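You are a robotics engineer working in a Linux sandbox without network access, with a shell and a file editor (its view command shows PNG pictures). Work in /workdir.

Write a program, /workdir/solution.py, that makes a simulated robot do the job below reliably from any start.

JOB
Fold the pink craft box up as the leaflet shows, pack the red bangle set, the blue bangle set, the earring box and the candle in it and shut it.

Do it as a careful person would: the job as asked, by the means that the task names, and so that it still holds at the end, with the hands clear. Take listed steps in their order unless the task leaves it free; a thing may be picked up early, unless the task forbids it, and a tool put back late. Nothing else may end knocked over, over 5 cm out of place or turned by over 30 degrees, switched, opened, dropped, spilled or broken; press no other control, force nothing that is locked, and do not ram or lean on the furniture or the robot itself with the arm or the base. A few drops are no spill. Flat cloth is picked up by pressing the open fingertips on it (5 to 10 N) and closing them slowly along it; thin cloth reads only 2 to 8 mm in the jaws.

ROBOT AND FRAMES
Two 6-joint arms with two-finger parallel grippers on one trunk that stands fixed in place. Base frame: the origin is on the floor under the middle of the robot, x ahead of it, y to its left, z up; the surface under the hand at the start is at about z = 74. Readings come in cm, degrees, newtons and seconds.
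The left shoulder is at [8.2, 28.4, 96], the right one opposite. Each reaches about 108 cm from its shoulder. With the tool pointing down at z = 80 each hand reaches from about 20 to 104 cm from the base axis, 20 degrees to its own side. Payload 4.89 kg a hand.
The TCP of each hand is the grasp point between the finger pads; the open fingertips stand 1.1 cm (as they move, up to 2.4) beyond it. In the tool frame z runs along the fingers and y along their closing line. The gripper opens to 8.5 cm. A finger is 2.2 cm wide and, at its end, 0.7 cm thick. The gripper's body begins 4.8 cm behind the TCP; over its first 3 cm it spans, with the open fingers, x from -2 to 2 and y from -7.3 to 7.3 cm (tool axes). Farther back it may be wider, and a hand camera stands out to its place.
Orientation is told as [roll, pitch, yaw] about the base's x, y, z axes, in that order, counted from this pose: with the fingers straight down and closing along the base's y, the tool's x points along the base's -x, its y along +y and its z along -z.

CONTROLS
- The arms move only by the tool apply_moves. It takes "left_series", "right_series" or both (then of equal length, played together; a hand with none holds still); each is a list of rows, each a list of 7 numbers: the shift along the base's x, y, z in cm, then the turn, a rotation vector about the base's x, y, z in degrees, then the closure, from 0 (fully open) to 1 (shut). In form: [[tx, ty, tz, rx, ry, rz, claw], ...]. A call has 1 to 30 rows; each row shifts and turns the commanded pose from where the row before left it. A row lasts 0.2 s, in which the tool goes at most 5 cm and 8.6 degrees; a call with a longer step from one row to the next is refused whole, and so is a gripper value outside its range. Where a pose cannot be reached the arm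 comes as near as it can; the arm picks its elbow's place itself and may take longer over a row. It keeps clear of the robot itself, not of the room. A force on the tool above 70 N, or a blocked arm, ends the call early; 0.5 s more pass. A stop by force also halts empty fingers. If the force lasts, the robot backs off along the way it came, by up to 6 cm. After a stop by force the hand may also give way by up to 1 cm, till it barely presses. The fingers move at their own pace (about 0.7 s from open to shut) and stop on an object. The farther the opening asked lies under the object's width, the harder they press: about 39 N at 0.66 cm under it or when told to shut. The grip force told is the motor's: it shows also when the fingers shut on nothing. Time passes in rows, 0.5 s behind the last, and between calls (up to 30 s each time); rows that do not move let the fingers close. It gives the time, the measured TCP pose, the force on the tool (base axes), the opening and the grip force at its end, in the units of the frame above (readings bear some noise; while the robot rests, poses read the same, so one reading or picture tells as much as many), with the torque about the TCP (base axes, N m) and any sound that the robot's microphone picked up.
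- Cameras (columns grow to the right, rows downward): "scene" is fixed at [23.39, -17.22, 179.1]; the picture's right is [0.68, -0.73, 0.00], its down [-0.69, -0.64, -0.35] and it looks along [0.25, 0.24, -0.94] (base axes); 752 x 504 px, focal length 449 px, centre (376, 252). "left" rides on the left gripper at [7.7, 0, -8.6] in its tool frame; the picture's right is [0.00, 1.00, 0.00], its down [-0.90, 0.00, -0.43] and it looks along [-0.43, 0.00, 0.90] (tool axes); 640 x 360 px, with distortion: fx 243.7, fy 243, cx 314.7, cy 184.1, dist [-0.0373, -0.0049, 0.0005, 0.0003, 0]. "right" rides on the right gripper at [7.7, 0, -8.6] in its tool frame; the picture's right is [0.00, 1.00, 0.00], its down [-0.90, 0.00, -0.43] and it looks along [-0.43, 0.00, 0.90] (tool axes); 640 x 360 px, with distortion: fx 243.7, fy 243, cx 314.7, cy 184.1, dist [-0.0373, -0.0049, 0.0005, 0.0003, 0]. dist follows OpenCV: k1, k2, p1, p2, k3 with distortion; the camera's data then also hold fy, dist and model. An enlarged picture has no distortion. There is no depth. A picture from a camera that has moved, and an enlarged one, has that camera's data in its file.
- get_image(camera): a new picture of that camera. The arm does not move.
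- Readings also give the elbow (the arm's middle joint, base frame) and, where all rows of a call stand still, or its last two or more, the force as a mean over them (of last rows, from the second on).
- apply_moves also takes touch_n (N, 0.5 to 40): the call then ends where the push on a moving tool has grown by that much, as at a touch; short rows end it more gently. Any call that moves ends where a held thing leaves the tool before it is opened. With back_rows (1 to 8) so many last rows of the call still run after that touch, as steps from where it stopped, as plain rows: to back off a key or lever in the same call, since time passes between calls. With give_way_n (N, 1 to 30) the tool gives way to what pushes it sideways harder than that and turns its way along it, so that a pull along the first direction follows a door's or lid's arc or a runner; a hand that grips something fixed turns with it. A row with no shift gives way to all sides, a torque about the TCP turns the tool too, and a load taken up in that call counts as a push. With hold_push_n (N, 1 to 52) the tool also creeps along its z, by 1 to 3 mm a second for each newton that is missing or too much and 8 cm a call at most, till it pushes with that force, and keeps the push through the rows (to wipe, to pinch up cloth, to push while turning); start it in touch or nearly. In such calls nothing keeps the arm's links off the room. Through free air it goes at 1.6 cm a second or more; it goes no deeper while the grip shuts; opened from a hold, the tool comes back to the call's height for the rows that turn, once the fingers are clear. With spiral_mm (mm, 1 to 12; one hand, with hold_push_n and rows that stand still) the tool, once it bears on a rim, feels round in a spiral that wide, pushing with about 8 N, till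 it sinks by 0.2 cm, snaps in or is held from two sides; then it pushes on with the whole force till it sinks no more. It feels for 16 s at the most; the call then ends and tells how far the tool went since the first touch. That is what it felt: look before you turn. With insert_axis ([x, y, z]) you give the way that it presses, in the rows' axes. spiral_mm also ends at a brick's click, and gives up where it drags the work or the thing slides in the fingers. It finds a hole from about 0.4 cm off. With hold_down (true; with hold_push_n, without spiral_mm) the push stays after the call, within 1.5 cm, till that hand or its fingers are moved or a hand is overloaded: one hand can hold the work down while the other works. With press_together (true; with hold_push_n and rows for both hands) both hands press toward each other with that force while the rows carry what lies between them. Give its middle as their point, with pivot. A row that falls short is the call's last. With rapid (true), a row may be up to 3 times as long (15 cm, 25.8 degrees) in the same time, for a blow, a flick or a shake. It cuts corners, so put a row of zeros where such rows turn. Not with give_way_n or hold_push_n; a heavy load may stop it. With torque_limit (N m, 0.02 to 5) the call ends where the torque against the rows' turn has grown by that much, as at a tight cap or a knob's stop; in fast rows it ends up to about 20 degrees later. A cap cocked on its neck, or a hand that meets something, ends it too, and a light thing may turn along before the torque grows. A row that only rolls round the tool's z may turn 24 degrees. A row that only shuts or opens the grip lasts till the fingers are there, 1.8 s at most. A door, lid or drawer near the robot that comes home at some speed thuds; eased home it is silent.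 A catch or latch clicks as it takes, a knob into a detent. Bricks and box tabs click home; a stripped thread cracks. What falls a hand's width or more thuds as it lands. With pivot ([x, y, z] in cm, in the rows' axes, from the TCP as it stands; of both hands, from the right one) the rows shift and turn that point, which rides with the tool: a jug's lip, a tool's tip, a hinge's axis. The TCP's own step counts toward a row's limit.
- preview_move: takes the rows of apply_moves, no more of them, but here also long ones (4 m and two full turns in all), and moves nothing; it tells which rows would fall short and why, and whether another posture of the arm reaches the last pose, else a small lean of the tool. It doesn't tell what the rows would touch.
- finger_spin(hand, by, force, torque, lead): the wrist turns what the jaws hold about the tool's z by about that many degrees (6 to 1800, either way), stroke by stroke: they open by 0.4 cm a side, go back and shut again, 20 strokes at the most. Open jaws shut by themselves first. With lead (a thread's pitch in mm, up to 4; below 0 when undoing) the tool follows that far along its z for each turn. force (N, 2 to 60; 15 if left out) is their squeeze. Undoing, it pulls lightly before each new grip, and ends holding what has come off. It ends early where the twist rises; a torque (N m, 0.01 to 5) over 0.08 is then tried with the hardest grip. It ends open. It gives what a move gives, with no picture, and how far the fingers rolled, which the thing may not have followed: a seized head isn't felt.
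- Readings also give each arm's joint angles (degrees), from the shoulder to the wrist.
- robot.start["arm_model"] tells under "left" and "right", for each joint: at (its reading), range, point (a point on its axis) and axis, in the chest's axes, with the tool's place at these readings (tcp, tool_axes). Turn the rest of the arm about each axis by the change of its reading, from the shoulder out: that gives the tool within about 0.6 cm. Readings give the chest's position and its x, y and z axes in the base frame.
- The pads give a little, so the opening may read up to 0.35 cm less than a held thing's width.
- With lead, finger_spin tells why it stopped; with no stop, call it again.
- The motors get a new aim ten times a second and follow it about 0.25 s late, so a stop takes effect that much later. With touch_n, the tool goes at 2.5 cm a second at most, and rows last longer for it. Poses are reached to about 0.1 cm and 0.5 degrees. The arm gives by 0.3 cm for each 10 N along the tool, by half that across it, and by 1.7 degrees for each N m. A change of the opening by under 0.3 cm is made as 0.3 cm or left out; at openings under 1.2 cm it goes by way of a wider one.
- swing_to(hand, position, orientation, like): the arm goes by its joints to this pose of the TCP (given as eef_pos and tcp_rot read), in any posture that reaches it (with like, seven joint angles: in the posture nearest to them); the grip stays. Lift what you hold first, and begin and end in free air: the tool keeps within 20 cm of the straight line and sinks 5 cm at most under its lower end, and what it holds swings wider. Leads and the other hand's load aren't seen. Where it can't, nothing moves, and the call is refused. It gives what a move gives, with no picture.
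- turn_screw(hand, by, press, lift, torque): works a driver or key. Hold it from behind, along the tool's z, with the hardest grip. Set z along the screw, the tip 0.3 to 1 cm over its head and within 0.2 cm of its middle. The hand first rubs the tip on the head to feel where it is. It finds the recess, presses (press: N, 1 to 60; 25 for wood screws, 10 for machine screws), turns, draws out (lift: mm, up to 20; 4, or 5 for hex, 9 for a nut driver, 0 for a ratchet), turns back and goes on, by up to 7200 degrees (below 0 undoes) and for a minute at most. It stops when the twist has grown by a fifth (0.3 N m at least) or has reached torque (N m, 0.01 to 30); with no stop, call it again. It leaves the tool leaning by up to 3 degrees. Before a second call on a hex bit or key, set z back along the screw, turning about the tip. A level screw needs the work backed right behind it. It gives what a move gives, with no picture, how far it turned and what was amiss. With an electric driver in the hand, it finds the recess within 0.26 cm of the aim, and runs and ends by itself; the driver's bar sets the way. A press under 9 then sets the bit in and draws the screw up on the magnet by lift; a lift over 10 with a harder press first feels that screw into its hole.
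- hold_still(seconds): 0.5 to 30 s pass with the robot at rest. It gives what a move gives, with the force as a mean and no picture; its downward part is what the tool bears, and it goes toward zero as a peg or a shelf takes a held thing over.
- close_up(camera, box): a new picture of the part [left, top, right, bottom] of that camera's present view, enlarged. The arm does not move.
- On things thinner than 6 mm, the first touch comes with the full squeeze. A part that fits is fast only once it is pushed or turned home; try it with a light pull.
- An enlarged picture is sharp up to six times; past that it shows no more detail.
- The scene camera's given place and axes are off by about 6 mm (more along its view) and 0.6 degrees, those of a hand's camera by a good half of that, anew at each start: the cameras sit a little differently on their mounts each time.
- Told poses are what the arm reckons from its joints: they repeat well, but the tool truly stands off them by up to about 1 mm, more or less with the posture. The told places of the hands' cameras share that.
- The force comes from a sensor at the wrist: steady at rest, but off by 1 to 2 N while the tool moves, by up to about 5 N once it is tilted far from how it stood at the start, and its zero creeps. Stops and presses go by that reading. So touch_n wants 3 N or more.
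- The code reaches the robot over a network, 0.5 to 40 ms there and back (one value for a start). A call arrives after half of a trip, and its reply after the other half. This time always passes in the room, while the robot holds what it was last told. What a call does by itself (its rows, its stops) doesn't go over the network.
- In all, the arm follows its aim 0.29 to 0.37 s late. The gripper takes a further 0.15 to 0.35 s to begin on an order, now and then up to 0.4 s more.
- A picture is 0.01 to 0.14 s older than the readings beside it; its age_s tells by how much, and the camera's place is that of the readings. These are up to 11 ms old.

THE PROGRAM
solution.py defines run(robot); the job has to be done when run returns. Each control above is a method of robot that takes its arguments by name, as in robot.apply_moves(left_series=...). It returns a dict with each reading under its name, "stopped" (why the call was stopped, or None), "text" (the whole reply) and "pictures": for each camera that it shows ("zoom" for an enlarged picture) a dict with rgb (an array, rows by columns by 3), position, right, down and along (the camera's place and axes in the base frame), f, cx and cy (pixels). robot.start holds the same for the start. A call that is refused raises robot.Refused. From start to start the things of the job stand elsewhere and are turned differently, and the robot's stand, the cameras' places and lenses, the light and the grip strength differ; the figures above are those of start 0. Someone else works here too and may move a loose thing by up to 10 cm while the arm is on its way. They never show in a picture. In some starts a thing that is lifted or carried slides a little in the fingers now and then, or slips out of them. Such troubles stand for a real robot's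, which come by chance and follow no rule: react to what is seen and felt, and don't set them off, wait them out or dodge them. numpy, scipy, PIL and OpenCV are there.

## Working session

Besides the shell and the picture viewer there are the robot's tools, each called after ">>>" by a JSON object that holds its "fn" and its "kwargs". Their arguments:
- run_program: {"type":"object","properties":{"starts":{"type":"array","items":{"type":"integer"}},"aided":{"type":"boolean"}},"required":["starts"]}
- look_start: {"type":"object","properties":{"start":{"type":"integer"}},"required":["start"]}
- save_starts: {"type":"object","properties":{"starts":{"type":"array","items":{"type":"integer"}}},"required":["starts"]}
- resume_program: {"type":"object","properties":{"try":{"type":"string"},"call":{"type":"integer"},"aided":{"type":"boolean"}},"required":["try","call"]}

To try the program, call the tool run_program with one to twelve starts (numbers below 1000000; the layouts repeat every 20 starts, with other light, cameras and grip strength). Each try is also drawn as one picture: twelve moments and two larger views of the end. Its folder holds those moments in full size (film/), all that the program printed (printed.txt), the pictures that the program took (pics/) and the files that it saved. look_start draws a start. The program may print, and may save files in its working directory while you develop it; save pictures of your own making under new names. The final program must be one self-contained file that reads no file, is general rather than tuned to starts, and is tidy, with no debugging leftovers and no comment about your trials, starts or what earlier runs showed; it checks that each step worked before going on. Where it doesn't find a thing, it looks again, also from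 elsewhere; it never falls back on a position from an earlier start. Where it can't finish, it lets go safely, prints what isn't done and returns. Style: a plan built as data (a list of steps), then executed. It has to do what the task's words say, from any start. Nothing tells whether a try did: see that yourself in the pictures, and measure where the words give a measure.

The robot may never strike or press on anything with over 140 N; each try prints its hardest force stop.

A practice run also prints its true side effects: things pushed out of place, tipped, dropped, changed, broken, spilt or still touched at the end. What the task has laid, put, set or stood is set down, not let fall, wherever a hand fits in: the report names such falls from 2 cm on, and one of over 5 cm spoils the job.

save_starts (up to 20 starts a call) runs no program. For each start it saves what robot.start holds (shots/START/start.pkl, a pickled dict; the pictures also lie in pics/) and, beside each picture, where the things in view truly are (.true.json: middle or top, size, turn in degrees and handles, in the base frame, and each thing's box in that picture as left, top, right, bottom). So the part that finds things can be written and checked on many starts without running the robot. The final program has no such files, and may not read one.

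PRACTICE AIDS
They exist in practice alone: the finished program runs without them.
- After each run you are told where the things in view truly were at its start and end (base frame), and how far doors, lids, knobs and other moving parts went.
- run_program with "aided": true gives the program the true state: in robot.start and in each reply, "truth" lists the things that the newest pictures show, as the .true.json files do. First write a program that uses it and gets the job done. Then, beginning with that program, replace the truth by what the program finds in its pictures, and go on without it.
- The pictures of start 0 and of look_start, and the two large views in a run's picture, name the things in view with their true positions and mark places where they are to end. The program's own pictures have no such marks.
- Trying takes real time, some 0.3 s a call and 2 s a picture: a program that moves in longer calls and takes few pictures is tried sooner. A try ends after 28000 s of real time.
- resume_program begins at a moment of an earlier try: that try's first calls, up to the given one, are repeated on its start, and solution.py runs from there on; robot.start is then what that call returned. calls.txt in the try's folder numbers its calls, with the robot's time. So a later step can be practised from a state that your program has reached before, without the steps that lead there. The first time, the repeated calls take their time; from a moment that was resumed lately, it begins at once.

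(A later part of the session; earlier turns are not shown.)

```bash
cd /workdir && cat src/i_pack.py src/j_plan.py dev/hook.py dev/mk.py
```

```text
# ----------------------------------------------------------------------------- finding and packing

GRIP_HEIGHT, CARRY_HEIGHT = 0.7, 5.9


def find_box(job):
    """Find the flat blank, and set the hand cameras right by looking at it from several sides."""
    rig = job.rig
    views = [rig.view(camera, picture) for camera, picture in rig.robot.start["pictures"].items()]
    if len(job.fence):
        views = job.views((*HANDS, "scene"))
    rough = fit_box(search(Box(48, 0, 0, TABLE_GUESS), views, 24, 60), views, mounts=dict(rig.mounts))[0]
    job.box = Box(rough.x, rough.y, rough.heading, TABLE_GUESS)
    job.set_fence()
    wide, close = [], []
    for hand in HANDS:
        job.fly(hand, PARK[hand], make_way=False)
        wide += job.views([hand])
    wide += job.views(["scene"])
    for hand, s in SIDE.items():
        for at, lean, yaw in (((5, 8 * s, 20), 25 * s, 90 * s), ((-1, 0, 10), 0, 0), ((5, -2 * s, 12), 0, -90 * s)):
            choices = options([[way(at, lean * V, OPEN)]], [yaw, 0.7 * yaw])
            (_, pose, k), = job.choose(choices, hands=[hand])
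            job.fly(hand, pose)
            close += job.views([hand])
            if yaw == 0 and hand == "left":
                feel_table(job, Hand(job, hand, choices.paths[k], k))
        if hand == "left":
            job.park(hand)
    job.box, shares, _ = fit_box(job.box, close, mounts=rig.mounts)
    if shares.min() < 0.6:
        raise Trouble("the views of the blank do not agree")
    for view in wide:
        view.set_mount(rig.mounts[view.camera])
        view.balance_on_table(job.box)
    for name, kind in KINDS.items():
        gift, agreement = find_gift(kind, wide[:2] + close, job.box, job.box.to_base(5 * U)[:2], 45)
        if agreement > 0.45:
            job.gifts[name] = gift
    job.set_fence()


def feel_table(job, hand):
    hand.go([way((-1, 0, 1.5), gap=OPEN)], 3)
    if not hand.go([way((-1, 0, -1), gap=OPEN)], 0.2, touch_n=3):
        raise Trouble("the table is not felt")
    job.box.table += hand.tip()[2] - CARD
    hand.rise(8)


def is_inside(job, gift):
    return (abs(job.box.from_base(vec(*gift.at, 0))[:2]) < (6, 7.5)).all()


def sight(job, name, views, near, reach):
    """The gift as these views show it, on the table or in the box, or None."""
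    for in_box in (False, True):
        gift, agreement = find_gift(KINDS[name], views, job.box, near, reach, in_box)
        if agreement > 0.5 and is_inside(job, gift) == in_box:
            return gift
    return None


def hunt(job, name):
    """Look for a gift from one place after another."""
    places = [(0, 0)] + [(u, s * v) for u, v in ((2, 20), (18, 22), (-14, 16), (4, 34)) for s in (1, -1)]
    if name in job.gifts:
        was = job.box.from_base(vec(*job.gifts.pop(name).at, 0))[:2]
        places.sort(key=lambda place: norm(was - place))
    for u, v in places:
        try:
            plan = job.choose(options([[way((u, v, 19), gap=OPEN)]], steps(-90, 90, 45)))
        except Trouble:
            continue
        job.arrive(plan)
        gift = sight(job, name, job.views([plan[0][0]]), job.box.to_base(5 * U)[:2], 48)
        if gift:
            return gift
    raise Trouble(f"the {name} is nowhere to be seen")


def grip_options(job, gift, shunned):
    """From above the gift to its place in the box, the fingers across its length."""
    middle, spot = job.box.from_base(vec(*gift.at, gift.foot)), vec(*gift.kind.spot, CARD)
    gap = gift.kind.length + (0.9 if is_inside(job, gift) else 2.2)
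    yaws = steps(-165, 180, 15) if gift.round else gift.yaw - job.box.heading + vec(90, -90)
    paths = [[way(middle + (HOVER + 0.5) * Z, gap=gap, yaw=yaw), way(middle + GRIP_HEIGHT * Z, gap=gap, yaw=yaw)]
             for yaw in wrap(yaws)]
    costs = [sum(4 * cos(path[0][5] - yaw) ** 8 for yaw in shunned) + abs(path[0][5]) / 200 for path in paths]
    return options(paths, [0], costs)


def pick(job, name, shunned):
    """Take a gift; looks again from right above it, in case it has been moved."""
    gift = job.gifts.get(name) or hunt(job, name)
    for _ in range(5):
        job.gifts.pop(name, None)
        choices = grip_options(job, gift, shunned)
        plan = job.choose(choices, gripping=True)
        job.gifts[name] = gift
        job.arrive(plan)
        (hand, _, k), = plan
        seen = sight(job, name, job.views([hand]), gift.at, 14)
        settled = seen and norm(seen.at - gift.at) < 1 and (gift.round or abs(sin(seen.yaw - gift.yaw)) < 0.2)
        job.gifts[name] = gift = seen or hunt(job, name)
        if settled:
            break
    else:
        raise Trouble(f"the {name} does not stay in one place")
    paths = grip_options(job, gift, ()).paths
    hand = Hand(job, hand, paths[abs(wrap(paths[:, 0, 5] - choices.paths[k, 0, 5])).argmin()], k)
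    hand.go([hand.path[0], raised(hand.path[1], 1.8)])
    if hand.go(hand.path[1:], 0.5, touch_n=4):
        shunned.append(hand.yaw)
        raise Trouble(f"something is in the way of the fingers at the {name}")
    if abs(hand.grip(0) - gift.kind.length) > 0.6:
        raise Trouble(f"the fingers missed the {name}")
    job.rig.carrier = hand.name
    del job.gifts[name]
    hand.rise(CARRY_HEIGHT + job.box.table - gift.foot)
    return hand


def pack(job, name, shunned):
    """Set a gift down on its spot in the box."""
    kind = KINDS[name]
    carrier = pick(job, name, shunned)

    def at(u, height):
        return np.r_[way((u, kind.spot[1], height + GRIP_HEIGHT), gap=kind.length)[:6], 0]

    wide_of = kind.spot[0] * 1.15
    path = [at(wide_of, CARRY_HEIGHT), at(wide_of, CARD + 0.6), at(kind.spot[0], CARD + 0.4), at(kind.spot[0], -0.4)]
    hand, = job.take_places(options([path[:1]], ALONG_V), hands=[carrier.name])
    hand.go([path[0], raised(path[0], -0.5)])
    touched = hand.go(path[1:], 0.4, touch_n=3.5)
    if not touched or hand.tip()[2] > CARD + GRIP_HEIGHT + 1.0:
        raise Trouble(f"the {name} does not come down on the floor of the box")
    job.rig.carrier = None
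    hand.grip(kind.length + 0.6)
    hand.rise(HOVER)
    spot = job.box.to_base((*kind.spot, 0))[:2]
    gift, agreement = find_gift(kind, job.views([hand.name]), job.box, spot, 12, in_box=True)
    if agreement > 0.4:
        job.gifts[name] = gift
    if agreement < 0.4 or norm(gift.at - spot) > 0.8:
        raise Trouble(f"the {name} does not lie in its place")


# ----------------------------------------------------------------------------- the plan

Step = namedtuple("Step", "text action arguments", defaults=((),))
TRIES = 4


def make_plan():
    return [Step("find the blank and the gifts", find_box),
            *[Step(f"fold the {side} side up", fold_side, (side,)) for side in ("right", "left")],
            Step("make room at the front", free_front),
            *[Step(f"fold the {side} ears in", fold_ears, (side,)) for side in ("left", "right")],
            Step("raise the front wall", raise_front),
            Step("roll the inner wall over the ears and lock its tabs", lock_front),
            Step("make room at the back", free_back),
            *[Step(f"fold the {side} wing", fold_wing, (side,)) for side in ("right", "left")],
            Step("fold the flap", fold_flap),
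            Step("raise the back wall and the lid", raise_lid),
            *[Step(f"pack the {name}", pack, (name, [])) for name in KINDS],
            Step("shut the lid", shut_lid),
            Step("take the hands away", clear_hands)]


def clear_hands(job):
    for hand in HANDS:
        job.park(hand)


def let_go(job):
    """Free the fingers of whatever they hold or press on, and raise the hands."""
    rig = job.rig
    for name in HANDS:
        hand = Hand(job, name, np.zeros((1, 7)), 0)
        if hand.tip()[2] > 25:
            continue
        gap = rig.measured(name)[6]
        if rig.carrier == name:
            rig.carrier = None
            if gap > 3:
                hand.shift((0.3 - hand.tip()[2]) * Z, 0.4, touch_n=3.5)
        if rig.reading[name + "_finger_force"] > 5 and gap > 0.1:
            hand.grip(min(gap + 1.2, OPEN))
        hand.rise(max(9 - hand.tip()[2], 3))


def run(robot):
    job, plan = Job(robot), make_plan()
    for number, step in enumerate(plan):
        for _ in range(TRIES):
            try:
                step.action(job, *step.arguments)
                break
            except (Trouble, robot.Refused) as trouble:
                print(f"{step.text}: {trouble}")
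                let_go(job)
        else:
            print("Not done: " + "; ".join(left.text for left in plan[number:]))
            return
    print("The box is folded, packed and shut.")


# ---- development hook
import pickle,time,base64,traceback,zlib
np.set_printoptions(precision=2,suppress=True,linewidth=200)
PIV={'right side':(0,-8.15),'left side':(0,8.15),'front wall':(-7.17,0),'back wall':(7.17,0),'lid':(11.66,0),'lid flap':(24.95,0),'left lid wing':(18.3,7.7),'right lid wing':(18.3,-7.7)}
LOG=[]; LOOKS=[]; T0=time.time()
def short(n): return ''.join(w[0] for w in n.split()) if ' ' in n else n
def log(*a):
    LOG.append(f"[{CNT.n} {CNT.clock:.0f}s] "+' '.join(str(x) for x in a)); open('log.txt','w').write('\n'.join(LOG)+'\n')
class Counter:
    def __init__(s,r,n): s.r=r; s.n=n; s.start=r.start; s.Refused=r.Refused; s.clock=r.start.get('clock',0); s.truth=None
    def __getattr__(s,k):
        f=getattr(s.r,k)
        def g(**kw):
            s.n+=1; r=f(**kw); s.clock=r.get('clock',s.clock); s.truth=r.get('truth')
            if r.get('stopped') and 'as was asked' not in r['stopped']: log('STOP',r['stopped'][:110])
            for l in r['text'].splitlines():
                if 'heard' in l or 'short' in l: log('TEXT',l[:200])
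            if k=='apply_moves' and VERBOSE:
                for h in HANDS:
                    if h+'_series' in kw: log('   mv',h[0],len(kw[h+'_series']),JOB.box.from_base(vec(*r[h+'_eef_pos'])),'F',vec(*r[h+'_force'])@JOB.box.axes,'w',r[h+'_gripper_width'],r[h+'_finger_force'])
            return r
        return g
def truth(job,at=(4,0,2),rad=20):
    if not AIDED: return None,{}
    v=SCENE; uv=v.project(job.box.to_base(at)); r=rad*v.focal[0]/norm(job.box.to_base(at)-v.eye); W,H=v.size
    CNT.close_up(camera='scene',box=[int(x) for x in(max(0,uv[0]-r*W/H),max(0,uv[1]-r),min(W,uv[0]+r*W/H),min(H,uv[1]+r))])
    T=(CNT.truth or [])+SEEN; A=[];P=[];ang={}
    for t in T:
        n=t['name'][15:]
        if t['name'].startswith('pink craft') and 'now' in t: ang[n.replace('lid flap','flap').replace('lid wing','wing')]=t['now']
        if n in PIV and t['pivot'][2]<74.35: A.append(PIV[n]);P.append(t['pivot'][:2])
        if t['name']=='pink craft box': A.append((0,0));P.append(t['centre'][:2])
    if len(set(A))<2: return None,ang
    A=np.array(A);P=np.array(P);_,k=np.unique(A,axis=0,return_index=True);A=A[k];P=P[k];a=A-A.mean(0);p=P-P.mean(0)
    y=np.degrees(np.arctan2((a[:,0]*p[:,1]-a[:,1]*p[:,0]).sum(),(a*p).sum()));R=turn(y*Z)[:2,:2]
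    return vec(*(P.mean(0)-R@A.mean(0)),y),ang
SEEN=[]; VIEWS=[]
_view=Rig.view
def view(self,camera,picture=None):
    v=_view(self,camera,picture); v.call=CNT.n
    if picture is None: SEEN.extend(CNT.truth or []); VIEWS.append((camera,CNT.n,v.balls))
    return v
Rig.view=view
_look=Job.look
def look(self,*creases):
    SEEN.clear(); VIEWS.clear(); before=dict(vars(self.box)); before['angles']=dict(before['angles']); t=time.time()
    try: return _look(self,*creases)
    finally:
        tp,ang=truth(self); b=self.box
        LOOKS.append(dict(views=list(VIEWS),before=before,creases=creases,pose=tp,angles=ang,mounts=dict(self.rig.mounts))); pickle.dump(LOOKS,open('looks.pkl','wb'))
        e='' if tp is None else np.r_[b.from_base(vec(*tp[:2],0))[:2],tp[2]-b.heading]
        log(' look',[short(c) for c in creases],vec(b.x,b.y,b.heading),'err',e,' '.join(f"{short(n)}={a:.0f}"+(f"/{ang[n]:.0f}" if n in ang else '') for n,a in b.angles.items() if abs(a)>.5 or abs(ang.get(n,0))>3))
Job.look=look
_choose=Job.choose
def choose(self,works,helps=None,**kw):
    t=time.process_time(); plan=_choose(self,works,helps,**kw)
    log(' plan',*[f"{h[0]} {c.paths[k,0]}" for (h,_,k),c in zip(plan,(works,helps))],f'{time.process_time()-t:.1f}s'); return plan
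Job.choose=choose
_find=find_gift
def find_gift(kind,views,box,near,reach,in_box=False):
    g,a=_find(kind,views,box,near,reach,in_box); name=[n for n,k in KINDS.items() if k==kind][0]
    c=[t for t in SEEN[::-1] if t['name'] in name and 'centre' in t]; e=''
    if g and c: t=min(c,key=lambda t:round(norm(g.at-t['centre'][:2])/3)); e=f"err {g.at-t['centre'][:2]} z {t['centre'][2]} tilt {t['tilt']} {'' if g.round else round((g.yaw-t['yaw']+90)%180-90,1)}"
    log(' gift',name,in_box,None if g is None else box.from_base(vec(*g.at,0))[:2],round(a,2),e,[v.call for v in views]); return g,a
def snapshot(job):
    return dict(box=vars(job.box),fence=job.fence,gifts={n:(*g.at,g.yaw,g.foot) for n,g in job.gifts.items()},mounts=job.rig.mounts,pose=job.rig.pose,n=CNT.n)
_plan=make_plan
def make_plan():
    def wrapped(k,step):
        def action(job,*a):
            log('STEP',k,step.text,f'real {time.time()-T0:.0f}'); pickle.dump(dict(snapshot(job),step=k),open(f'state{k}_{CNT.n}.pkl','wb'))
            try: step.action(job,*a)
            except Trouble as e: log('TROUBLE',e); raise
            if k==0: log(' table',round(job.box.table,2),job.rig.mounts)
        return Step(step.text,action,step.arguments)
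    return [wrapped(k,s) for k,s in enumerate(_plan())][(STATE or {}).get('step',0):LAST+1]
_Job=Job
def Job(robot):
    global JOB,SCENE
    JOB=job=_Job(robot)
    if STATE:
        job.box=Box(**STATE['box']); job.fence=STATE['fence']; job.rig.mounts=STATE['mounts']; job.rig.pose=STATE['pose']
        job.gifts={n:Gift(KINDS[n],*g) for n,g in STATE['gifts'].items()}
    if AIDED: SCENE=_view(job.rig,'scene',robot.start.get('pictures',{}).get('scene'))
    return job
_run=run
def run(robot):
    global CNT,AIDED
    CNT=Counter(robot,STATE['n'] if STATE else 0)
    try: _run(CNT)
    except Exception: log(traceback.format_exc()); print(traceback.format_exc()[-600:])
    log('END',f'real {time.time()-T0:.0f}')
"""usage: mk.py [last=N] [state=path] [aided=0] [verbose=0] [tries=N] | mk.py final"""
import sys,glob,pickle,base64
a=dict(x.split('=') for x in sys.argv[1:] if '=' in x)
s=''.join(open(f).read() for f in sorted(glob.glob('/workdir/src/*.py')))
if 'final' not in sys.argv:
    st='None'
    if 'state' in a:
        f=sorted(glob.glob(a['state']))[0]; d=open(f,'rb').read(); st=f"pickle.loads(base64.b64decode({base64.b64encode(d)!r}))"; print(f,'call',pickle.loads(d)['n'])
    s+=open('/workdir/dev/hook.py').read()+f"LAST={a.get('last',99)}; AIDED={a.get('aided',1)}; VERBOSE={a.get('verbose',1)}; STATE={st}\n"
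    if 'tries' in a: s+=f"TRIES={a['tries']}\n"
    if 'extra' in a: s+=open(a['extra']).read()
open('/workdir/solution.py','w').write(s); compile(s,'s','exec')
```

>>> {"fn": "resume_program", "kwargs": {"try": "034_start17", "call": 130, "aided": true}}

```text
start 17: the program ran to its end; ended at 272 s after 28 calls; force stops 1, the hardest at 70 N; side effects: none; picture: runs/035_start17/film.png
truly, at the start (base frame, cm): pink craft box middle [37.4, -8.1, 74.1], turned -110.0 degrees; bangle set middle [31.6, 13.9, 74.9], turned -52.0 degrees; pink craft box inside top [37.6, -8.2, 74.3], turned -110.0 degrees; bangle set middle [36.2, -28.9, 74.9], turned 6.0 degrees; earring box middle [50.7, 11.0, 74.9], turned -63.0 degrees; candle middle [50.7, -39.5, 74.9], turned -81.0 degrees; pearl coil middle [50.6, -48.4, 74.5], turned 170.0 degrees; pearl coil middle [44.0, -48.4, 74.5], turned 40.0 degrees; pink craft box right lid wing middle [51.7, -23.3, 74.1], turned to 0.0 degrees (shut 90.0, open 0.0); pearl coil middle [50.6, -55.0, 74.5], turned -80.0 degrees; pearl coil middle [37.4, -48.4, 74.5], turned 110.0 degrees; pearl coil middle [44.0, -55.0, 74.5], turned -150.0 degrees; pink craft box right back ear middle [42.7, -21.1, 74.1], turned to 0.0 degrees (shut 90.0, open 0.0); pink craft box left back ear middle [49.8, -1.5, 74.1], turned to 0.0 degrees (shut 90.0, open 0.0); pearl coil middle [37.4, -55.0, 74.5], turned 5.0 degrees; pink craft box lid flap middle [62.6, -17.2, 74.1], turned to 0.0 degrees (shut 90.0, open 0.0)
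truly, at the end (base frame, cm): pink craft box middle [40.0, -8.5, 74.2], turned -109.0 degrees; bangle set middle [31.6, 13.9, 74.9], turned -52.0 degrees; pink craft box inside top [40.2, -8.5, 74.3], turned -109.0 degrees; bangle set middle [36.2, -28.9, 74.9], turned 6.0 degrees; earring box middle [50.7, 11.0, 74.9], turned -63.0 degrees; candle middle [50.7, -39.5, 74.9], turned -81.0 degrees; pink craft box wall top middle [33.5, -6.2, 78.6], turned to 92.7 degrees (shut 90.0, open 0.0); pink craft box right front ear middle [31.8, -11.3, 76.4], turned to 89.6 degrees (shut 90.0, open 0.0); pink craft box left front ear middle [35.3, -1.2, 76.4], turned to 89.6 degrees (shut 90.0, open 0.0); pink craft box front wall middle [33.2, -6.1, 76.4], turned to 89.4 degrees (shut 90.0, open 0.0); pink craft box inner wall middle [33.9, -6.4, 76.4], turned to 86.4 degrees (shut 90.0, open 0.0); pink craft box right side middle [37.4, -16.2, 76.4], turned to 89.8 degrees (shut 90.0, open 0.0); pink craft box left side middle [42.7, -0.8, 76.4], turned to 89.8 degrees (shut 90.0, open 0.0); pink craft box right back ear middle [45.1, -16.2, 76.4], turned to 78.2 degrees (shut 90.0, open 0.0); pink craft box left back ear middle [48.8, -5.5, 76.4], turned to 78.8 degrees (shut 90.0, open 0.0); pink craft box back wall middle [48.9, -11.6, 74.2], turned to -0.1 degrees (shut 90.0, open 0.0)
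truly, parts that move: pink craft box right lid wing turns from 90 (shut) to 0 (open) degrees: 0 at the start, 0 to 0 on the way, 0 at the end; pink craft box right back ear turns from 90 (shut) to 0 (open) degrees: 0 at the start, -13.4 to 126.9 on the way, 78.2 at the end; pink craft box left back ear turns from 90 (shut) to 0 (open) degrees: 0 at the start, -8.5 to 129.3 on the way, 78.8 at the end; pink craft box lid flap turns from 90 (shut) to 0 (open) degrees: 0 at the start, 0 to 0 on the way, 0 at the end; pink craft box right side turns from 90 (shut) to 0 (open) degrees: 0 at the start, 0 to 141.2 on the way, 89.8 at the end; pink craft box back wall turns from 90 (shut) to 0 (open) degrees: -0 at the start, -0.3 to 1.9 on the way, -0.1 at the end; pink craft box left side turns from 90 (shut) to 0 (open) degrees: 0 at the start, 0 to 138.8 on the way, 89.8 at the end; pink craft box left lid wing turns from 90 (shut) to 0 (open) degrees: 0 at the start, 0 to 0 on the way, 0 at the end
roll the inner wall over the ears and lock its tabs: stopped in row 1 (right hand): the force on the tool passed its limit at 70 N (the readings are from after the stop)
Not done: roll the inner wall over the ears and lock its tabs; make room at the back; fold the right wing; fold the left wing; fold the flap; raise the back wall and the lid; pack the red bangle set; pack the blue bangle set; pack the earring box; pack the candle; shut the lid; take the hands away
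```

```bash
cd /workdir && cat src/d_see.py src/e_gift.py; cat dev/fake.py dev/fk.sh; cat /tmp/dbg.py; ls runs | tail -20
```

```text
# ----------------------------------------------------------------------------- seeing

class View:
    """A picture with its camera, and the robot's parts that may hide things in it."""

    def __init__(self, camera, picture, mount, balls):
        self.camera, self.balls = camera, balls
        self.rgb = np.asarray(picture["rgb"], np.float32)
        self.told_eye = vec(*picture["position"])
        self.told_axes = np.array([picture[k] for k in ("right", "down", "along")], float).T
        self.focal = vec(picture["f"], picture.get("fy", picture["f"]))
        self.centre = vec(picture["cx"], picture["cy"])
        self.dist = picture.get("dist", [0] * 5)
        self.size = vec(*self.rgb.shape[1::-1])
        self.set_mount(mount)
        self.set_grey(self.commonest_colour(cv2.resize(self.rgb, (96, 64), interpolation=cv2.INTER_AREA)))

    def set_mount(self, mount):
        """`mount`: the camera's true shift and turn from its told place, in its own axes."""
        self.eye = self.told_eye + self.told_axes @ mount[:3]
        self.axes = self.told_axes @ turn(mount[3:])

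    @staticmethod
    def commonest_colour(colours):
        colours = colours.reshape(-1, 3) + 1
        lit = colours[(colours.max(1) < 250) & (colours[:, 1] > 70)]
        tints = np.log(lit[:, ::2] / lit[:, 1:2]) if len(lit) > 20 else np.zeros((1, 2))
        tint = tints[np.argsort(tints[:, 0])[len(tints) // 4]]
        for width in (0.12, 0.08, 0.05, 0.04):
            tint = np.median(tints[norm(tints - tint) <= max(width, norm(tints - tint).min())], 0)
        return np.exp([tint[0], 0, tint[1]])

    def set_grey(self, grey):
        """Take out the colour cast and work out how pink each pixel is (table 0, card 1)."""
        self.colour = self.rgb / grey.astype(np.float32)
        red, green, blue = cv2.split(self.colour)
        self.tint = red - green + np.minimum(blue - green, 0)
        self.pink = np.clip(cv2.GaussianBlur(self.tint / (red + green + 30), (0, 0), 0.7) / 0.15, 0, 1)

    def balance_on_table(self, box):
        around = box.to_base(vec(*product(steps(-12, 26, 1), (-15, -14, 14, 15), [0])))
        pixels = self.project(around)
        good = self.shows(around, pixels) & np.isinf(box.cast(self.eye, around - self.eye)[0])
        if good.sum() > 30:
            self.set_grey(self.commonest_colour(self.sample(cv2.blur(self.rgb, (5, 5)), pixels[good])))

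    def bend(self, flat):
        k1, k2, p1, p2, k3 = self.dist
        x, y = flat[..., 0], flat[..., 1]
        r2 = np.minimum(x * x + y * y, 3.0)
        gain = 1 + r2 * (k1 + r2 * (k2 + r2 * k3))
        return np.stack([x * gain + 2 * p1 * x * y + p2 * (r2 + 2 * x * x),
                         y * gain + 2 * p2 * x * y + p1 * (r2 + 2 * y * y)], -1)

    def project(self, points):
        local = (points - self.eye) @ self.axes
        return self.centre + self.focal * self.bend(local[..., :2] / np.maximum(local[..., 2:], 1e-2))

    def rays(self, pixels):
        bent = flat = (pixels - self.centre) / self.focal
        for _ in range(6):
            flat = flat + bent - self.bend(flat)
        return unit(np.c_[flat, np.ones(len(flat))] @ self.axes.T)

    def within(self, pixels, border=3):
        return ((pixels > border) & (pixels < self.size - border - 1)).all(-1)

    def shows(self, points, pixels):
        """Which points are in the picture and not behind the robot."""
        rays, balls = points - self.eye, self.balls[:, :3] - self.eye
        along = unit(rays) @ balls.T
        hidden = ((balls ** 2).sum(1) - along ** 2 < self.balls[:, 3] ** 2) & (along > 0)
        hidden &= (along < norm(rays)[:, None] + 1) & (norm(balls) > self.balls[:, 3] + 2)
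        return self.within(pixels) & ~hidden.any(1)

    @staticmethod
    def sample(image, pixels):
        flat = np.clip(pixels, -9, 9999).reshape(-1, 2).astype(np.float32)
        padded = np.resize(flat, (len(flat) // 1000 + 1, 1000, 2))
        values = cv2.remap(image, padded, None, cv2.INTER_LINEAR, borderMode=cv2.BORDER_REPLICATE)
        return values.reshape(-1, *image.shape[2:])[:len(flat)].reshape(pixels.shape[:-1] + image.shape[2:])


def search(box, views, reach, swing):
    """The best place for the box within `reach` and `swing` of where it is thought to be."""
    faces = box.from_base(box.place(FACE_POINTS))
    rim = box.from_base(box.place({n: p[:, :3] + 1.6 * p[:, 3:] for n, p in EDGE_POINTS.items()}))
    probes = []
    for view in views:
        bare = rim[np.isinf(box.cast(view.eye, box.to_base(rim) - view.eye)[0])]
        inside, outside = faces[::len(faces) // 70], bare[::max(1, len(bare) // 70)]
        weights = np.r_[np.full(len(inside), 1 / len(inside)), np.full(len(outside), -1 / max(1, len(outside)))]
        probes.append((view, cv2.GaussianBlur(view.pink, (0, 0), 2), np.vstack([inside, outside]), weights))
    for step, turn_step in ((2.0, 6.0), (0.7, 2.0), (0.3, 0.8)):
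        shifts = vec(*product(steps(-reach, reach, step), steps(-reach, reach, step), [0]))
        turns = steps(-swing, swing, turn_step)
        scores = np.zeros((len(turns), len(shifts)))
        for (view, pink, points, weights), (k, angle) in product(probes, enumerate(turns)):
            pixels = view.project(box.but(shift=(0, 0, angle, 0)).to_base(points) + shifts[:, None])
            scores[k] += (view.sample(pink, pixels) * view.within(pixels)) @ weights
        k, j = np.unravel_index(scores.argmax(), scores.shape)
        box = box.but(shift=(*shifts[j, :2], turns[k], 0))
        reach, swing = 1.4 * step, 1.5 * turn_step
    return box


def match_edges(box, view, span):
    """Pair the box's pink outlines with those in the picture, within `span` pixels.

    Returns the points' numbers, the outlines' normals in the picture, the pixels found,
    and how many points should have been found.
    """
    points = box.place(EDGE_POINTS)
    pixels = view.project(points)
    index = np.flatnonzero(view.shows(points, pixels))
    pixels = pixels[index]
    ahead = view.project(box.place({n: p[:, :3] + 0.05 * np.cross(Z, p[:, 3:]) for n, p in EDGE_POINTS.items()})[index])
    normals = unit((ahead - pixels + 1e-9)[:, ::-1] * (1, -1))
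    probes = pixels[:, None] + vec(-2.5, -0.4, 0.4, 2.5)[:, None] * normals[:, None]
    pink = box.cast(view.eye, view.rays(probes.reshape(-1, 2)))[1].reshape(-1, 4)
    keep = (pink[:, 0] == pink[:, 1]) & (pink[:, 1] != pink[:, 2]) & (pink[:, 2] == pink[:, 3])
    index, pixels, normals = index[keep], pixels[keep], normals[keep] * np.where(pink[keep, :1], 1, -1)
    if not len(index):
        return index, normals, pixels, 0
    offsets = np.arange(-span, span + 0.1, 0.5)
    profile = view.sample(view.pink, pixels[:, None] + offsets[:, None] * normals[:, None])
    falls = (profile[:, :-1] >= 0.6) & (profile[:, 1:] < 0.6)
    shift = offsets[np.where(falls, abs(offsets[:-1]), 99).argmin(1)]
    window = np.arange(-2.5, 2.6, 0.5)
    for _ in range(2):
        tint = view.sample(view.tint, pixels[:, None] + (shift[:, None] + window)[..., None] * normals[:, None])
        high, low = tint[:, :2].mean(1), tint[:, -2:].mean(1)
        level = (tint - low[:, None]) / np.maximum(high - low, 1)[:, None]
        shift = shift + np.clip(0.5 * level.sum(1) - 2.75, -1.5, 1.5)
    found = falls.any(1) & (high - low > np.maximum(5, 0.35 * high))
    return index[found], normals[found], (pixels + shift[:, None] * normals)[found], len(index)


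def fit_box(box, views, loose=(), mounts=None, spans=(12, 6, 3, 3)):
    """Fit the box's place and the creases `loose` to the outlines in the views.

    With `mounts`, the cameras' mounts are fitted too, and the table's height a little. Returns the box
    and, for each view, the share and number of its outline points that agree.
    """
    cameras = list(mounts or ())
    slack = np.r_[0.7, 0.7, 2.0, 0.02 if mounts else 1e-4, [8.0] * len(loose), [0.4] * 6 * len(cameras)]
    state = np.zeros(len(slack))

    def apply(values):
        for view in views if mounts else ():
            view.set_mount(values[4 + len(loose):].reshape(-1, 6)[cameras.index(view.camera)])
        return box.but({n: box.angles[n] + d for n, d in zip(loose, values[4:])}, values[:4])

    def errors(values):
        points = apply(values).place(EDGE_POINTS)
        return [((view.project(points[index]) - found) * normals).sum(1)
                for view, (index, normals, found, _) in zip(views, matches)]

    for span in spans:
        matches = [match_edges(apply(state), view, span) for view in views]
        start, error = state, np.concatenate(errors(state))
        slopes = np.stack([(np.concatenate(errors(state + 0.01 * e)) - error) / 0.01 for e in np.eye(len(state))], 1)
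        for scale in np.geomspace(span, span / 5, 6):
            weights = 0.3 / (1 + ((error + slopes @ (state - start)) / scale) ** 2) ** 2
            system = slopes.T @ (weights[:, None] * slopes) + np.diag(slack ** -2.0)
            state = start - np.linalg.solve(system, slopes.T @ (weights * error) + start / slack ** 2)
    agree = np.array([(abs(e) < 1.3).sum() for e in errors(state)])
    for camera, mount in zip(cameras, state[4 + len(loose):].reshape(-1, 6)):
        mounts[camera] = mount
    return apply(state), agree / np.maximum([m[3] for m in matches], 1), agree


def scan_crease(box, views, name, angles):
    """Of the given angles for a crease, the one that explains the pictures best."""
    moving = carried_by(name)
    trials = [box.but({name: angle}) for angle in angles]
    swept = np.vstack([t.place({n: p[:len(p) * (n in moving)] for n, p in EDGE_POINTS.items()}) for t in trials])
    scores = np.zeros(len(trials))
    for view in views:
        seen = view.project(swept)
        seen = seen[view.shows(swept, seen)]
        if len(seen) < 20:
            continue
        mask = np.zeros(view.pink.shape, np.uint8)
        cv2.fillConvexPoly(mask, cv2.convexHull(seen.astype(np.int32)), 1)
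        pixels = np.argwhere(mask)[:, ::-1]
        pixels = pixels[np.random.default_rng(0).permutation(len(pixels))[:5000]].astype(float)
        rays = view.rays(pixels)
        clear = view.shows(view.eye + rays * norm(swept.mean(0) - view.eye), pixels)
        rays, evidence = rays[clear], view.sample(view.pink, pixels[clear]) - 0.6
        depth, pink = box.cast(view.eye, rays, [n for n in PANELS if n not in moving])
        for k, trial in enumerate(trials):
            near, its_pink = trial.cast(view.eye, rays, moving)
            scores[k] += evidence @ np.where(near < depth, its_pink, pink)
    return angles[scores.argmax()]


# ----------------------------------------------------------------------------- the gifts
# A gift's outline is a rounded rectangle. It is coloured all over, except for what shows
# inside a `wall` at the top and down to the share `hollow` of its height. `spot` is its
# place in the box.

Kind = namedtuple("Kind", "length width height corner wall hollow hue spread spot")
KINDS = {"red bangle set": Kind(5.6, 5.6, 1.8, 2.8, 0.35, 1, 360, 13, (-2.3, 3.2)),
         "blue bangle set": Kind(5.6, 5.6, 1.8, 2.8, 0.35, 1, 228, 20, (2.62, -3.2)),
         "earring box": Kind(5.2, 4.0, 1.9, 0.1, 9, 0, 183, 18, (3.3, 3.5)),
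         "candle": Kind(4.8, 4.8, 1.8, 2.4, 0.4, 0, 35, 14, (-2.7, -3.6))}
LEVELS = np.linspace(1, 0, 5)
WINDOW = vec(*[(x, y, 0) for x, y in product(steps(-4.2, 4.2, 0.2), repeat=2) if np.hypot(x, y) < 4.2])


def colour_map(view, kind, in_box):
    """How much each pixel has the gift's colour, from 0 to 1. Shaded card is nearly red."""
    hue, saturation, value = cv2.split(cv2.cvtColor(cv2.GaussianBlur(view.colour, (0, 0), 0.7), cv2.COLOR_RGB2HSV))
    least = 0.2 if abs(wrap(kind.hue)) > 20 else 0.4 if in_box else 0.26
    return (np.clip((saturation * value / (value + 6) - least) / 0.12, 0, 1)
            * np.clip((kind.spread - abs(wrap(hue - kind.hue))) / 5, 0, 1))


class Gift:
    """A gift's place: its middle, the way its length points and the height of its foot."""

    def __init__(self, kind, x, y, yaw, foot):
        self.kind, self.at, self.yaw, self.foot = kind, vec(x, y), yaw, foot
        self.round = kind.length == kind.width

    def distance(self, points):
        """How far points (x, y) are outside the outline."""
        kind, axes = self.kind, vec((cos(self.yaw), -sin(self.yaw)), (sin(self.yaw), cos(self.yaw)))
        over = abs((points - self.at) @ axes) - vec(kind.length, kind.width) / 2 + kind.corner
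        return (np.hypot(*np.maximum(over, 0).T).T + np.minimum(np.maximum(over[..., 0], over[..., 1]), 0)
                - kind.corner)

    def balls(self):
        """Balls that fill the gift."""
        grid = vec(*product(steps(-2.4, 2.4, 0.6), repeat=2)) + self.at
        grid = grid[self.distance(grid) < -0.7]
        return np.c_[grid, np.full(len(grid), self.foot + 1), np.full(len(grid), 0.9)]

    def cover(self, crossings, blur):
        """How much of its colour shows along rays, given where these cross its levels."""
        distance = self.distance(crossings)
        through = distance[1 - LEVELS <= self.kind.hollow].max(0) + self.kind.wall
        return np.clip(0.5 + np.minimum(-distance.min(0), through) / blur, 0, 1)

    def window(self, view, colour, box, every):
        """The unhidden rays around the gift: where they cross its levels, and their colour."""
        points = WINDOW[::every] + vec(*self.at, self.foot + self.kind.height / 2)
        points = points[view.shows(points, view.project(points))]
        points = points[box.cast(view.eye, points - view.eye)[0] > 1]
        share = (self.foot + self.kind.height * LEVELS[:, None] - view.eye[2]) / (points[:, 2] - view.eye[2])
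        return (view.eye + share[..., None] * (points - view.eye))[..., :2], view.sample(colour, view.project(points))


def fit_gift(gift, views, colours, box):
    """Fit a gift to the views. Returns it and how well its colour agrees, from 0 to 1."""
    def placed(values):
        return Gift(gift.kind, values[0], values[1], 20 * values[2], gift.foot)

    for blur, every in ((0.8, 4), (0.25, 1 + len(views) // 4)):
        windows = [gift.window(view, colour, box, every) for view, colour in zip(views, colours)]
        crossings, seen = np.hstack([w[0] for w in windows]), np.hstack([w[1] for w in windows])
        if len(seen) * every < 0.5 * len(WINDOW):
            return gift, 0.0
        yaws = [gift.yaw] if gift.round or blur < 0.5 else steps(0, 165, 15)
        start = min((vec(*gift.at, yaw / 20) for yaw in yaws),
                    key=lambda values: abs(placed(values).cover(crossings, blur) - seen).sum())
        gift = placed(start + least_squares(lambda d: np.r_[placed(start + d).cover(crossings, blur) - seen, 0.1 * d],
                                            np.zeros(3), method="lm", xtol=1e-3, ftol=1e-3, max_nfev=30).x)
        cover = gift.cover(crossings, blur)
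        agreement = np.minimum(cover, seen).sum() / max(np.maximum(cover, seen).sum(), 150 / every)
        if agreement < 0.25:
            break
    return gift, agreement


def find_gift(kind, views, box, near, reach, in_box=False):
    """The best match for a gift within `reach` of a point, and how well it agrees."""
    colours, guesses = [colour_map(view, kind, in_box) for view in views], []
    foot = box.table + CARD * in_box
    for view, colour in zip(views, colours):
        grow = int(np.clip(0.5 * view.focal[0] / (view.eye[2] - foot), 2, 10)) * 2 + 1
        stats = cv2.connectedComponentsWithStats(cv2.dilate((colour > 0.5).astype(np.uint8), np.ones((grow, grow))))[2]
        rays = view.rays(stats[1:, :2] + stats[1:, 2:4] / 2)
        lengths = (foot + 1 - view.eye[2]) / np.minimum(rays[:, 2], -0.05)
        spots = (view.eye + lengths[:, None] * rays)[:, :2]
        sizes = (stats[1:, 2:4].max(1) - grow) * lengths / view.focal[0]
        for spot in spots[(sizes > 3.2) & (sizes < 16) & (norm(spots - near) < reach)]:
            if all(norm(spot - other) > 1.5 for other in guesses):
                guesses.append(spot)
    found = [fit_gift(Gift(kind, *spot, 0, foot), views, colours, box) for spot in guesses]
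    return max(found + [(None, 0.01)], key=lambda match: match[1])


"""dry run of the planning with a fake robot: perfect box knowledge"""
import pickle,sys,time,json,glob
exec(''.join(open(f).read() for f in sorted(glob.glob('src/*.py'))))
np.set_printoptions(precision=1,suppress=True,linewidth=200)
def truths(i):
    T=[]
    for f in glob.glob(f'shots/{i}/pics/*.true.json'):
        d=json.load(open(f)); T+=d if isinstance(d,list) else d['things']
    return T
class Fake:
    class Refused(Exception): pass
    def __init__(s,i):
        s.start=pickle.load(open(f'shots/{i}/start.pkl','rb')); s.r={k:v for k,v in s.start.items() if k!='pictures'}; s.t=0; s.calls=0; s.minroom=99
    def apply_moves(s,**kw):
        r=s.r; r['stopped']=None; r['text']='heard: click, click'; s.calls+=1
        for h in HANDS:
            rows=kw.get(h+'_series')
            if not rows: continue
            assert 1<=len(rows)<=30
            R=Rotation.from_euler('xyz',r[h+'_tcp_rot'],degrees=True); p=vec(*r[h+'_eef_pos'])
            for row in rows:
                assert norm(vec(*row[:3]))<=5 and norm(vec(*row[3:6]))<=8.6,row
                p=p+row[:3]; R=Rotation.from_rotvec(row[3:6],degrees=True)*R; n=len(rows)
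                lim=74+(0.1 if 5<OPEN*(1-row[6])<7 and not JOB.rig.carrier else 1.0 if JOB.rig.carrier else .3)
                if 'touch_n' in kw and p[2]-tip_length(max(OPEN*(1-row[6]),5*bool(JOB.rig.carrier)))-.25*(5<OPEN*(1-row[6])<7)<lim: r['stopped']='as was asked'; break
            r[h+'_eef_pos']=p; r[h+'_tcp_rot']=R.as_euler('xyz',degrees=True); r[h+'_gripper_width']=max(OPEN*(1-row[6]),s.thick)
            r[h+'_force']=[0,0,kw.get('hold_push_n',0)]
        s.t+=.2*n+.5
        return dict(r)
    thick=.3
def look(self,*c): return [self.box.angles[n] for n in c]
Job.look=look
def pry(hand,hinge,out,length,top): hand.go(pry_ways(hinge,out,length,top)); hand.rig.robot.t+=8
def sight(job,name,views,near,reach): job.rig.robot.thick=KINDS[name].length; return job.gifts[name]
def find_gift(kind,views,box,near,reach,in_box=False): JOB.rig.robot.thick=.3; return Gift(kind,*near,box.heading+90,74.3),1
Job.views=lambda s,c=0:[]
_choose=Job.choose; _park=Job.park
def park(s,h): NOTE.append('PARK'); _park(s,h)
Job.park=park
def choose(self,works,helps=None,**kw):
    t=time.process_time(); plan=_choose(self,works,helps,**kw)
    P=[self.box.poses(c.paths[k]) for (h,_,k),c in zip(plan,(works,helps))]
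    cl=[self.clearances(h,p,self.box.balls(),not kw.get('gripping')).min(0) for (h,_,k),p in zip(plan,P) for p[:,5] in [p[:,5]-p[0,5]+_[5]]]
    ap=room(arm_balls(plan[0][0],P[0]),arm_balls(plan[1][0],P[1])).min() if helps else 99
    NOTE.append(' '.join(f"{h[0]} {c.paths[k,0,[0,1,3,4,5]]}" for (h,_,k),c in zip(plan,(works,helps)))+f' cl {np.min(cl,0).clip(-9,9)} ap {ap:.1f} {time.process_time()-t:.1f}s')
    TIGHT.append(min((np.min(cl,0)/COMFORT[:5]).min(),ap/3)); return plan
Job.choose=choose
for i in [int(x) for x in sys.argv[2:]] or range(20):
    rb=Fake(i); JOB=job=Job(rb); T=truths(i); b=[t for t in T if t['name']=='pink craft box'][0]; job.box=Box(*b['centre'][:2],b['yaw']+90,74.)
    for t in T:
        n=t['name']
        if n=='bangle set': n=('red ' if job.box.from_base(vec(*t['centre']))[1]>0 else 'blue ')+n
        if n in KINDS: job.gifts[n]=Gift(KINDS[n],*t['centre'][:2],t['yaw'],74)
    job.set_fence(); NOTE=[]; TIGHT=[]
    for h in HANDS: job.park(h)
    for k,st in enumerate(make_plan()):
        if k==0: continue
        NOTE=[]; TIGHT=[1]; t0=rb.t
        try: st.action(job,*st.arguments)
        except Trouble as e: print(i,'FAIL',st.text,e,NOTE); let_go(job); continue
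        if sys.argv[1]=='v' or min(TIGHT)<.35 or 'PARK' in NOTE and k<18: print(i,st.text,f'{rb.t-t0:.0f}s',*NOTE)
    print(i,'total',round(rb.t),rb.calls)
cd /workdir
(python dev/fake.py q 0 1 2 3 4 5 6 7 8 9 > /tmp/f1.txt 2>&1 &) ; python dev/fake.py q 10 11 12 13 14 15 16 17 18 19 > /tmp/f2.txt 2>&1
while pgrep -f fake.py >/dev/null; do sleep 2; done
cat /tmp/f1.txt /tmp/f2.txt | grep -v ' pack ' | grep -v total | grep -v 'make room.*PARK' | cut -c1-220; cat /tmp/f1.txt /tmp/f2.txt | grep FAIL | grep pack
import sys
src=open('dev/fake.py').read()
src=src.replace("Job.choose=choose\n","""
def choose2(self,works,helps=None,**kw):
    try: return choose(self,works,helps,**kw)
    except Trouble:
        for hand in HANDS:
            card=np.vstack([self.box.but(s).balls() for s in ({},*kw.get('states',()))])
            paths,costs=self.rate(hand,works,self.box.balls(),True)
            print(hand,costs)
            if helps is None: continue
            ip,ic=self.rate(OTHER[hand],helps,card,False)
            for k in np.flatnonzero(np.isfinite(costs)):
                ib=arm_balls(OTHER[hand],ip.reshape(-1,7)).reshape(len(ip),-1,4)
                ap=room(ib,arm_balls(hand,paths[k]))
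                for j in np.argsort(-ap-100*np.isfinite(ic))[:4]: 
                    wb=arm_balls(hand,paths[k]); hb=ib[j]
                    d=norm(wb[:,:,None,:3]-hb[None,None,:,:3])-wb[:,:,None,3]-hb[None,None,:,3]
                    print('  ',k,helps.paths[j,0],round(ic[j],1),round(ap[j],1),np.unravel_index(d.argmin(),d.shape),wb.shape)
        raise
Job.choose=choose2
""")
exec(src)
029_start3
029_start4
029_start7
030_start14
030_start17
030_start3
030_start5
031_start14
031_start17
031_start3
031_start8
032_start17
033_start14
033_start17
033_start3
033_start8
034_start14
034_start17
034_start3
035_start17
```

```bash
cd /workdir && cat runs/035_start17/log.txt | cut -c1-200; ls runs/035_start17 runs/035_start17/film
```

```text
[131 226s] STEP 7 roll the inner wall over the ears and lock its tabs real 300
[131 226s]  plan l [-16.37   3.28  12.16 -15.    10.   -90.     5.2 ] r [  7.05   0.    10.54   8.     0.   180.     8.52] 0.1s
[132 228s]    mv l 4 [-16.34   3.27  12.14] F [ 0.82 -1.41 -0.1 ] w 5.21 0.0
[133 232s]    mv r 14 [ 7.06 -0.03 10.59] F [-0.65 -0.55  0.1 ] w 8.5 0.0
[136 232s]  look [] [ 39.84  -8.78 -19.44] err [ 0.09 -0.1  -0.01] fw=43/43 wt=17/7 iw=16/27 ls=69/68 lfe=87/84 lbe=84/84 rs=74/73 rfe=83 rbe=83/82
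[137 234s]    mv r 6 [7.07 0.03 5.91] F [ 0.16 -0.16  4.5 ] w 8.61 0.6
[138 236s]    mv r 6 [7.11 0.   4.42] F [ 0.68 -1.03 13.6 ] w 8.79 0.1
[139 238s]    mv r 6 [7.21 0.05 4.25] F [ 0.58 -0.43 21.  ] w 8.79 0.2
[140 239s]    mv l 4 [-16.5    3.24   7.62] F [ 0.52 -0.88 -0.2 ] w 5.21 0.1
[141 242s]    mv l 10 [-7.8   3.17  6.88] F [-1.16 -2.11  1.7 ] w 5.28 1.0
[142 244s]    mv l 8 [-6.25  3.32  5.9 ] F [ 1.02 -1.97  5.3 ] w 4.09 1.5
[143 248s] STOP stopped in row 10 (left hand): the held thing left the tool; the commanded pose is now the measured one
[143 248s]    mv l 10 [-6.07  3.44  4.35] F [ 1.87 -0.5   0.3 ] w 2.31 1.9
[144 249s]    mv l 1 [-6.1   3.43  4.33] F [4.08 0.17 1.7 ] w 2.27 1.9
[145 251s]    mv l 7 [-6.57  3.3   4.48] F [ 4.12 -2.05  2.7 ] w 1.68 17.6
[146 253s]    mv l 7 [-6.89  3.34  4.44] F [-0.46 -2.6   2.8 ] w 1.08 26.0
[147 254s]    mv r 4 [ 7.04 -0.   10.82] F [-0.63 -0.33  0.2 ] w 8.5 0.1
[148 258s]    mv r 14 [-6.68 -6.46 10.15] F [-0.93  0.52 -1.2 ] w 0.0 20.7
[149 259s]    mv r 3 [-6.6  -6.51  7.97] F [-1.15  0.55 -0.7 ] w 0.0 20.5
[150 261s]    mv r 5 [-6.58 -6.53  7.75] F [-1.36  0.26  4.1 ] w 0.0 20.4
[151 262s]    mv r 5 [-6.55 -6.53  7.72] F [-3.33 -1.07 16.8 ] w 0.0 20.8
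[152 264s]    mv r 5 [-6.52 -6.52  7.71] F [-4.64 -2.17 26.2 ] w 0.0 20.8
[153 266s]    mv r 5 [-6.52 -6.52  7.64] F [-2.8  -4.38 37.7 ] w 0.0 20.4
[154 267s]    mv r 5 [-6.51 -6.51  7.59] F [-4.72 -4.95 47.7 ] w 0.0 20.6
[155 269s]    mv r 5 [-6.53 -6.53  7.54] F [-5.75 -5.64 60.6 ] w 0.0 20.0
[156 270s] STOP stopped in row 1 (right hand): the force on the tool passed its limit at 70 N (the readings are from after the
[156 270s] TEXT heard: click, click
[156 270s]    mv l 3 [-6.84  3.37  4.29] F [ 0.65 -0.94 -0.4 ] w 2.52 0.0
[156 270s] TROUBLE stopped in row 1 (right hand): the force on the tool passed its limit at 70 N (the readings are from after the stop)
[157 271s]    mv l 3 [-6.82  3.37 11.27] F [ 0.46 -1.   -0.4 ] w 2.52 0.0
[158 272s]    mv r 2 [-6.31 -6.41 11.  ] F [-1.28  0.61 -1.6 ] w 0.0 20.8
[158 272s] END real 379
runs/035_start17:
calls.txt
film
film.png
log.txt
looks.pkl
pics
printed.txt
solution.py
state7_131.pkl

runs/035_start17/film:
00_0s.png
01_16s.png
02_38s.png
03_55s.png
04_75s.png
05_96s.png
06_117s.png
07_144s.png
08_178s.png
09_215s.png
10_239s.png
11_272s.png
```

View /workdir/runs/035_start17/film.png

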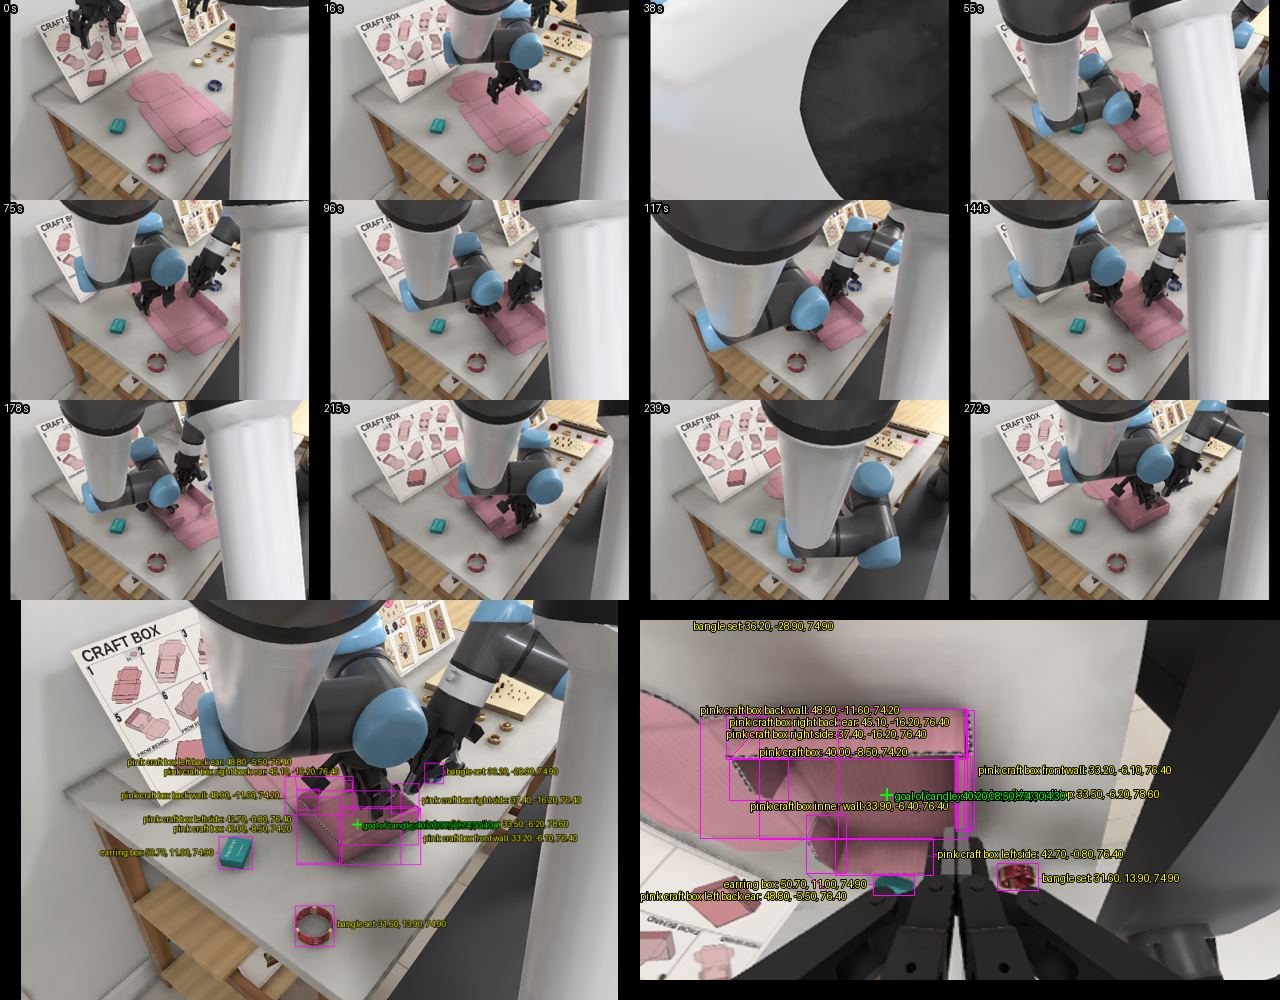

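```bash
cd /workdir && tail -32 runs/035_start17/calls.txt | cut -c1-150; grep -l click dev/e*.py; grep -l "click" runs/*/printed.txt | head -20
```

```text
127 226.1 s apply_moves
128 226.1 s get_image
129 226.2 s get_image
130 226.5 s close_up
131 226.6 s get_image
132 228.3 s apply_moves
133 231.8 s apply_moves
134 231.8 s get_image
135 231.9 s get_image
136 232.2 s close_up
137 234.1 s apply_moves
138 235.9 s apply_moves
139 237.7 s apply_moves
140 239.2 s apply_moves
141 241.9 s apply_moves
142 244.1 s apply_moves
143 248.0 s apply_moves
144 248.8 s apply_moves
145 250.8 s apply_moves
146 252.9 s apply_moves
147 254.4 s apply_moves
148 257.9 s apply_moves
149 259.1 s apply_moves
150 260.8 s apply_moves
151 262.4 s apply_moves
152 264.0 s apply_moves
153 265.6 s apply_moves
154 267.3 s apply_moves
155 268.9 s apply_moves
156 270.0 s apply_moves
157 271.3 s apply_moves
158 272.3 s apply_moves
runs/024_start5/printed.txt
```

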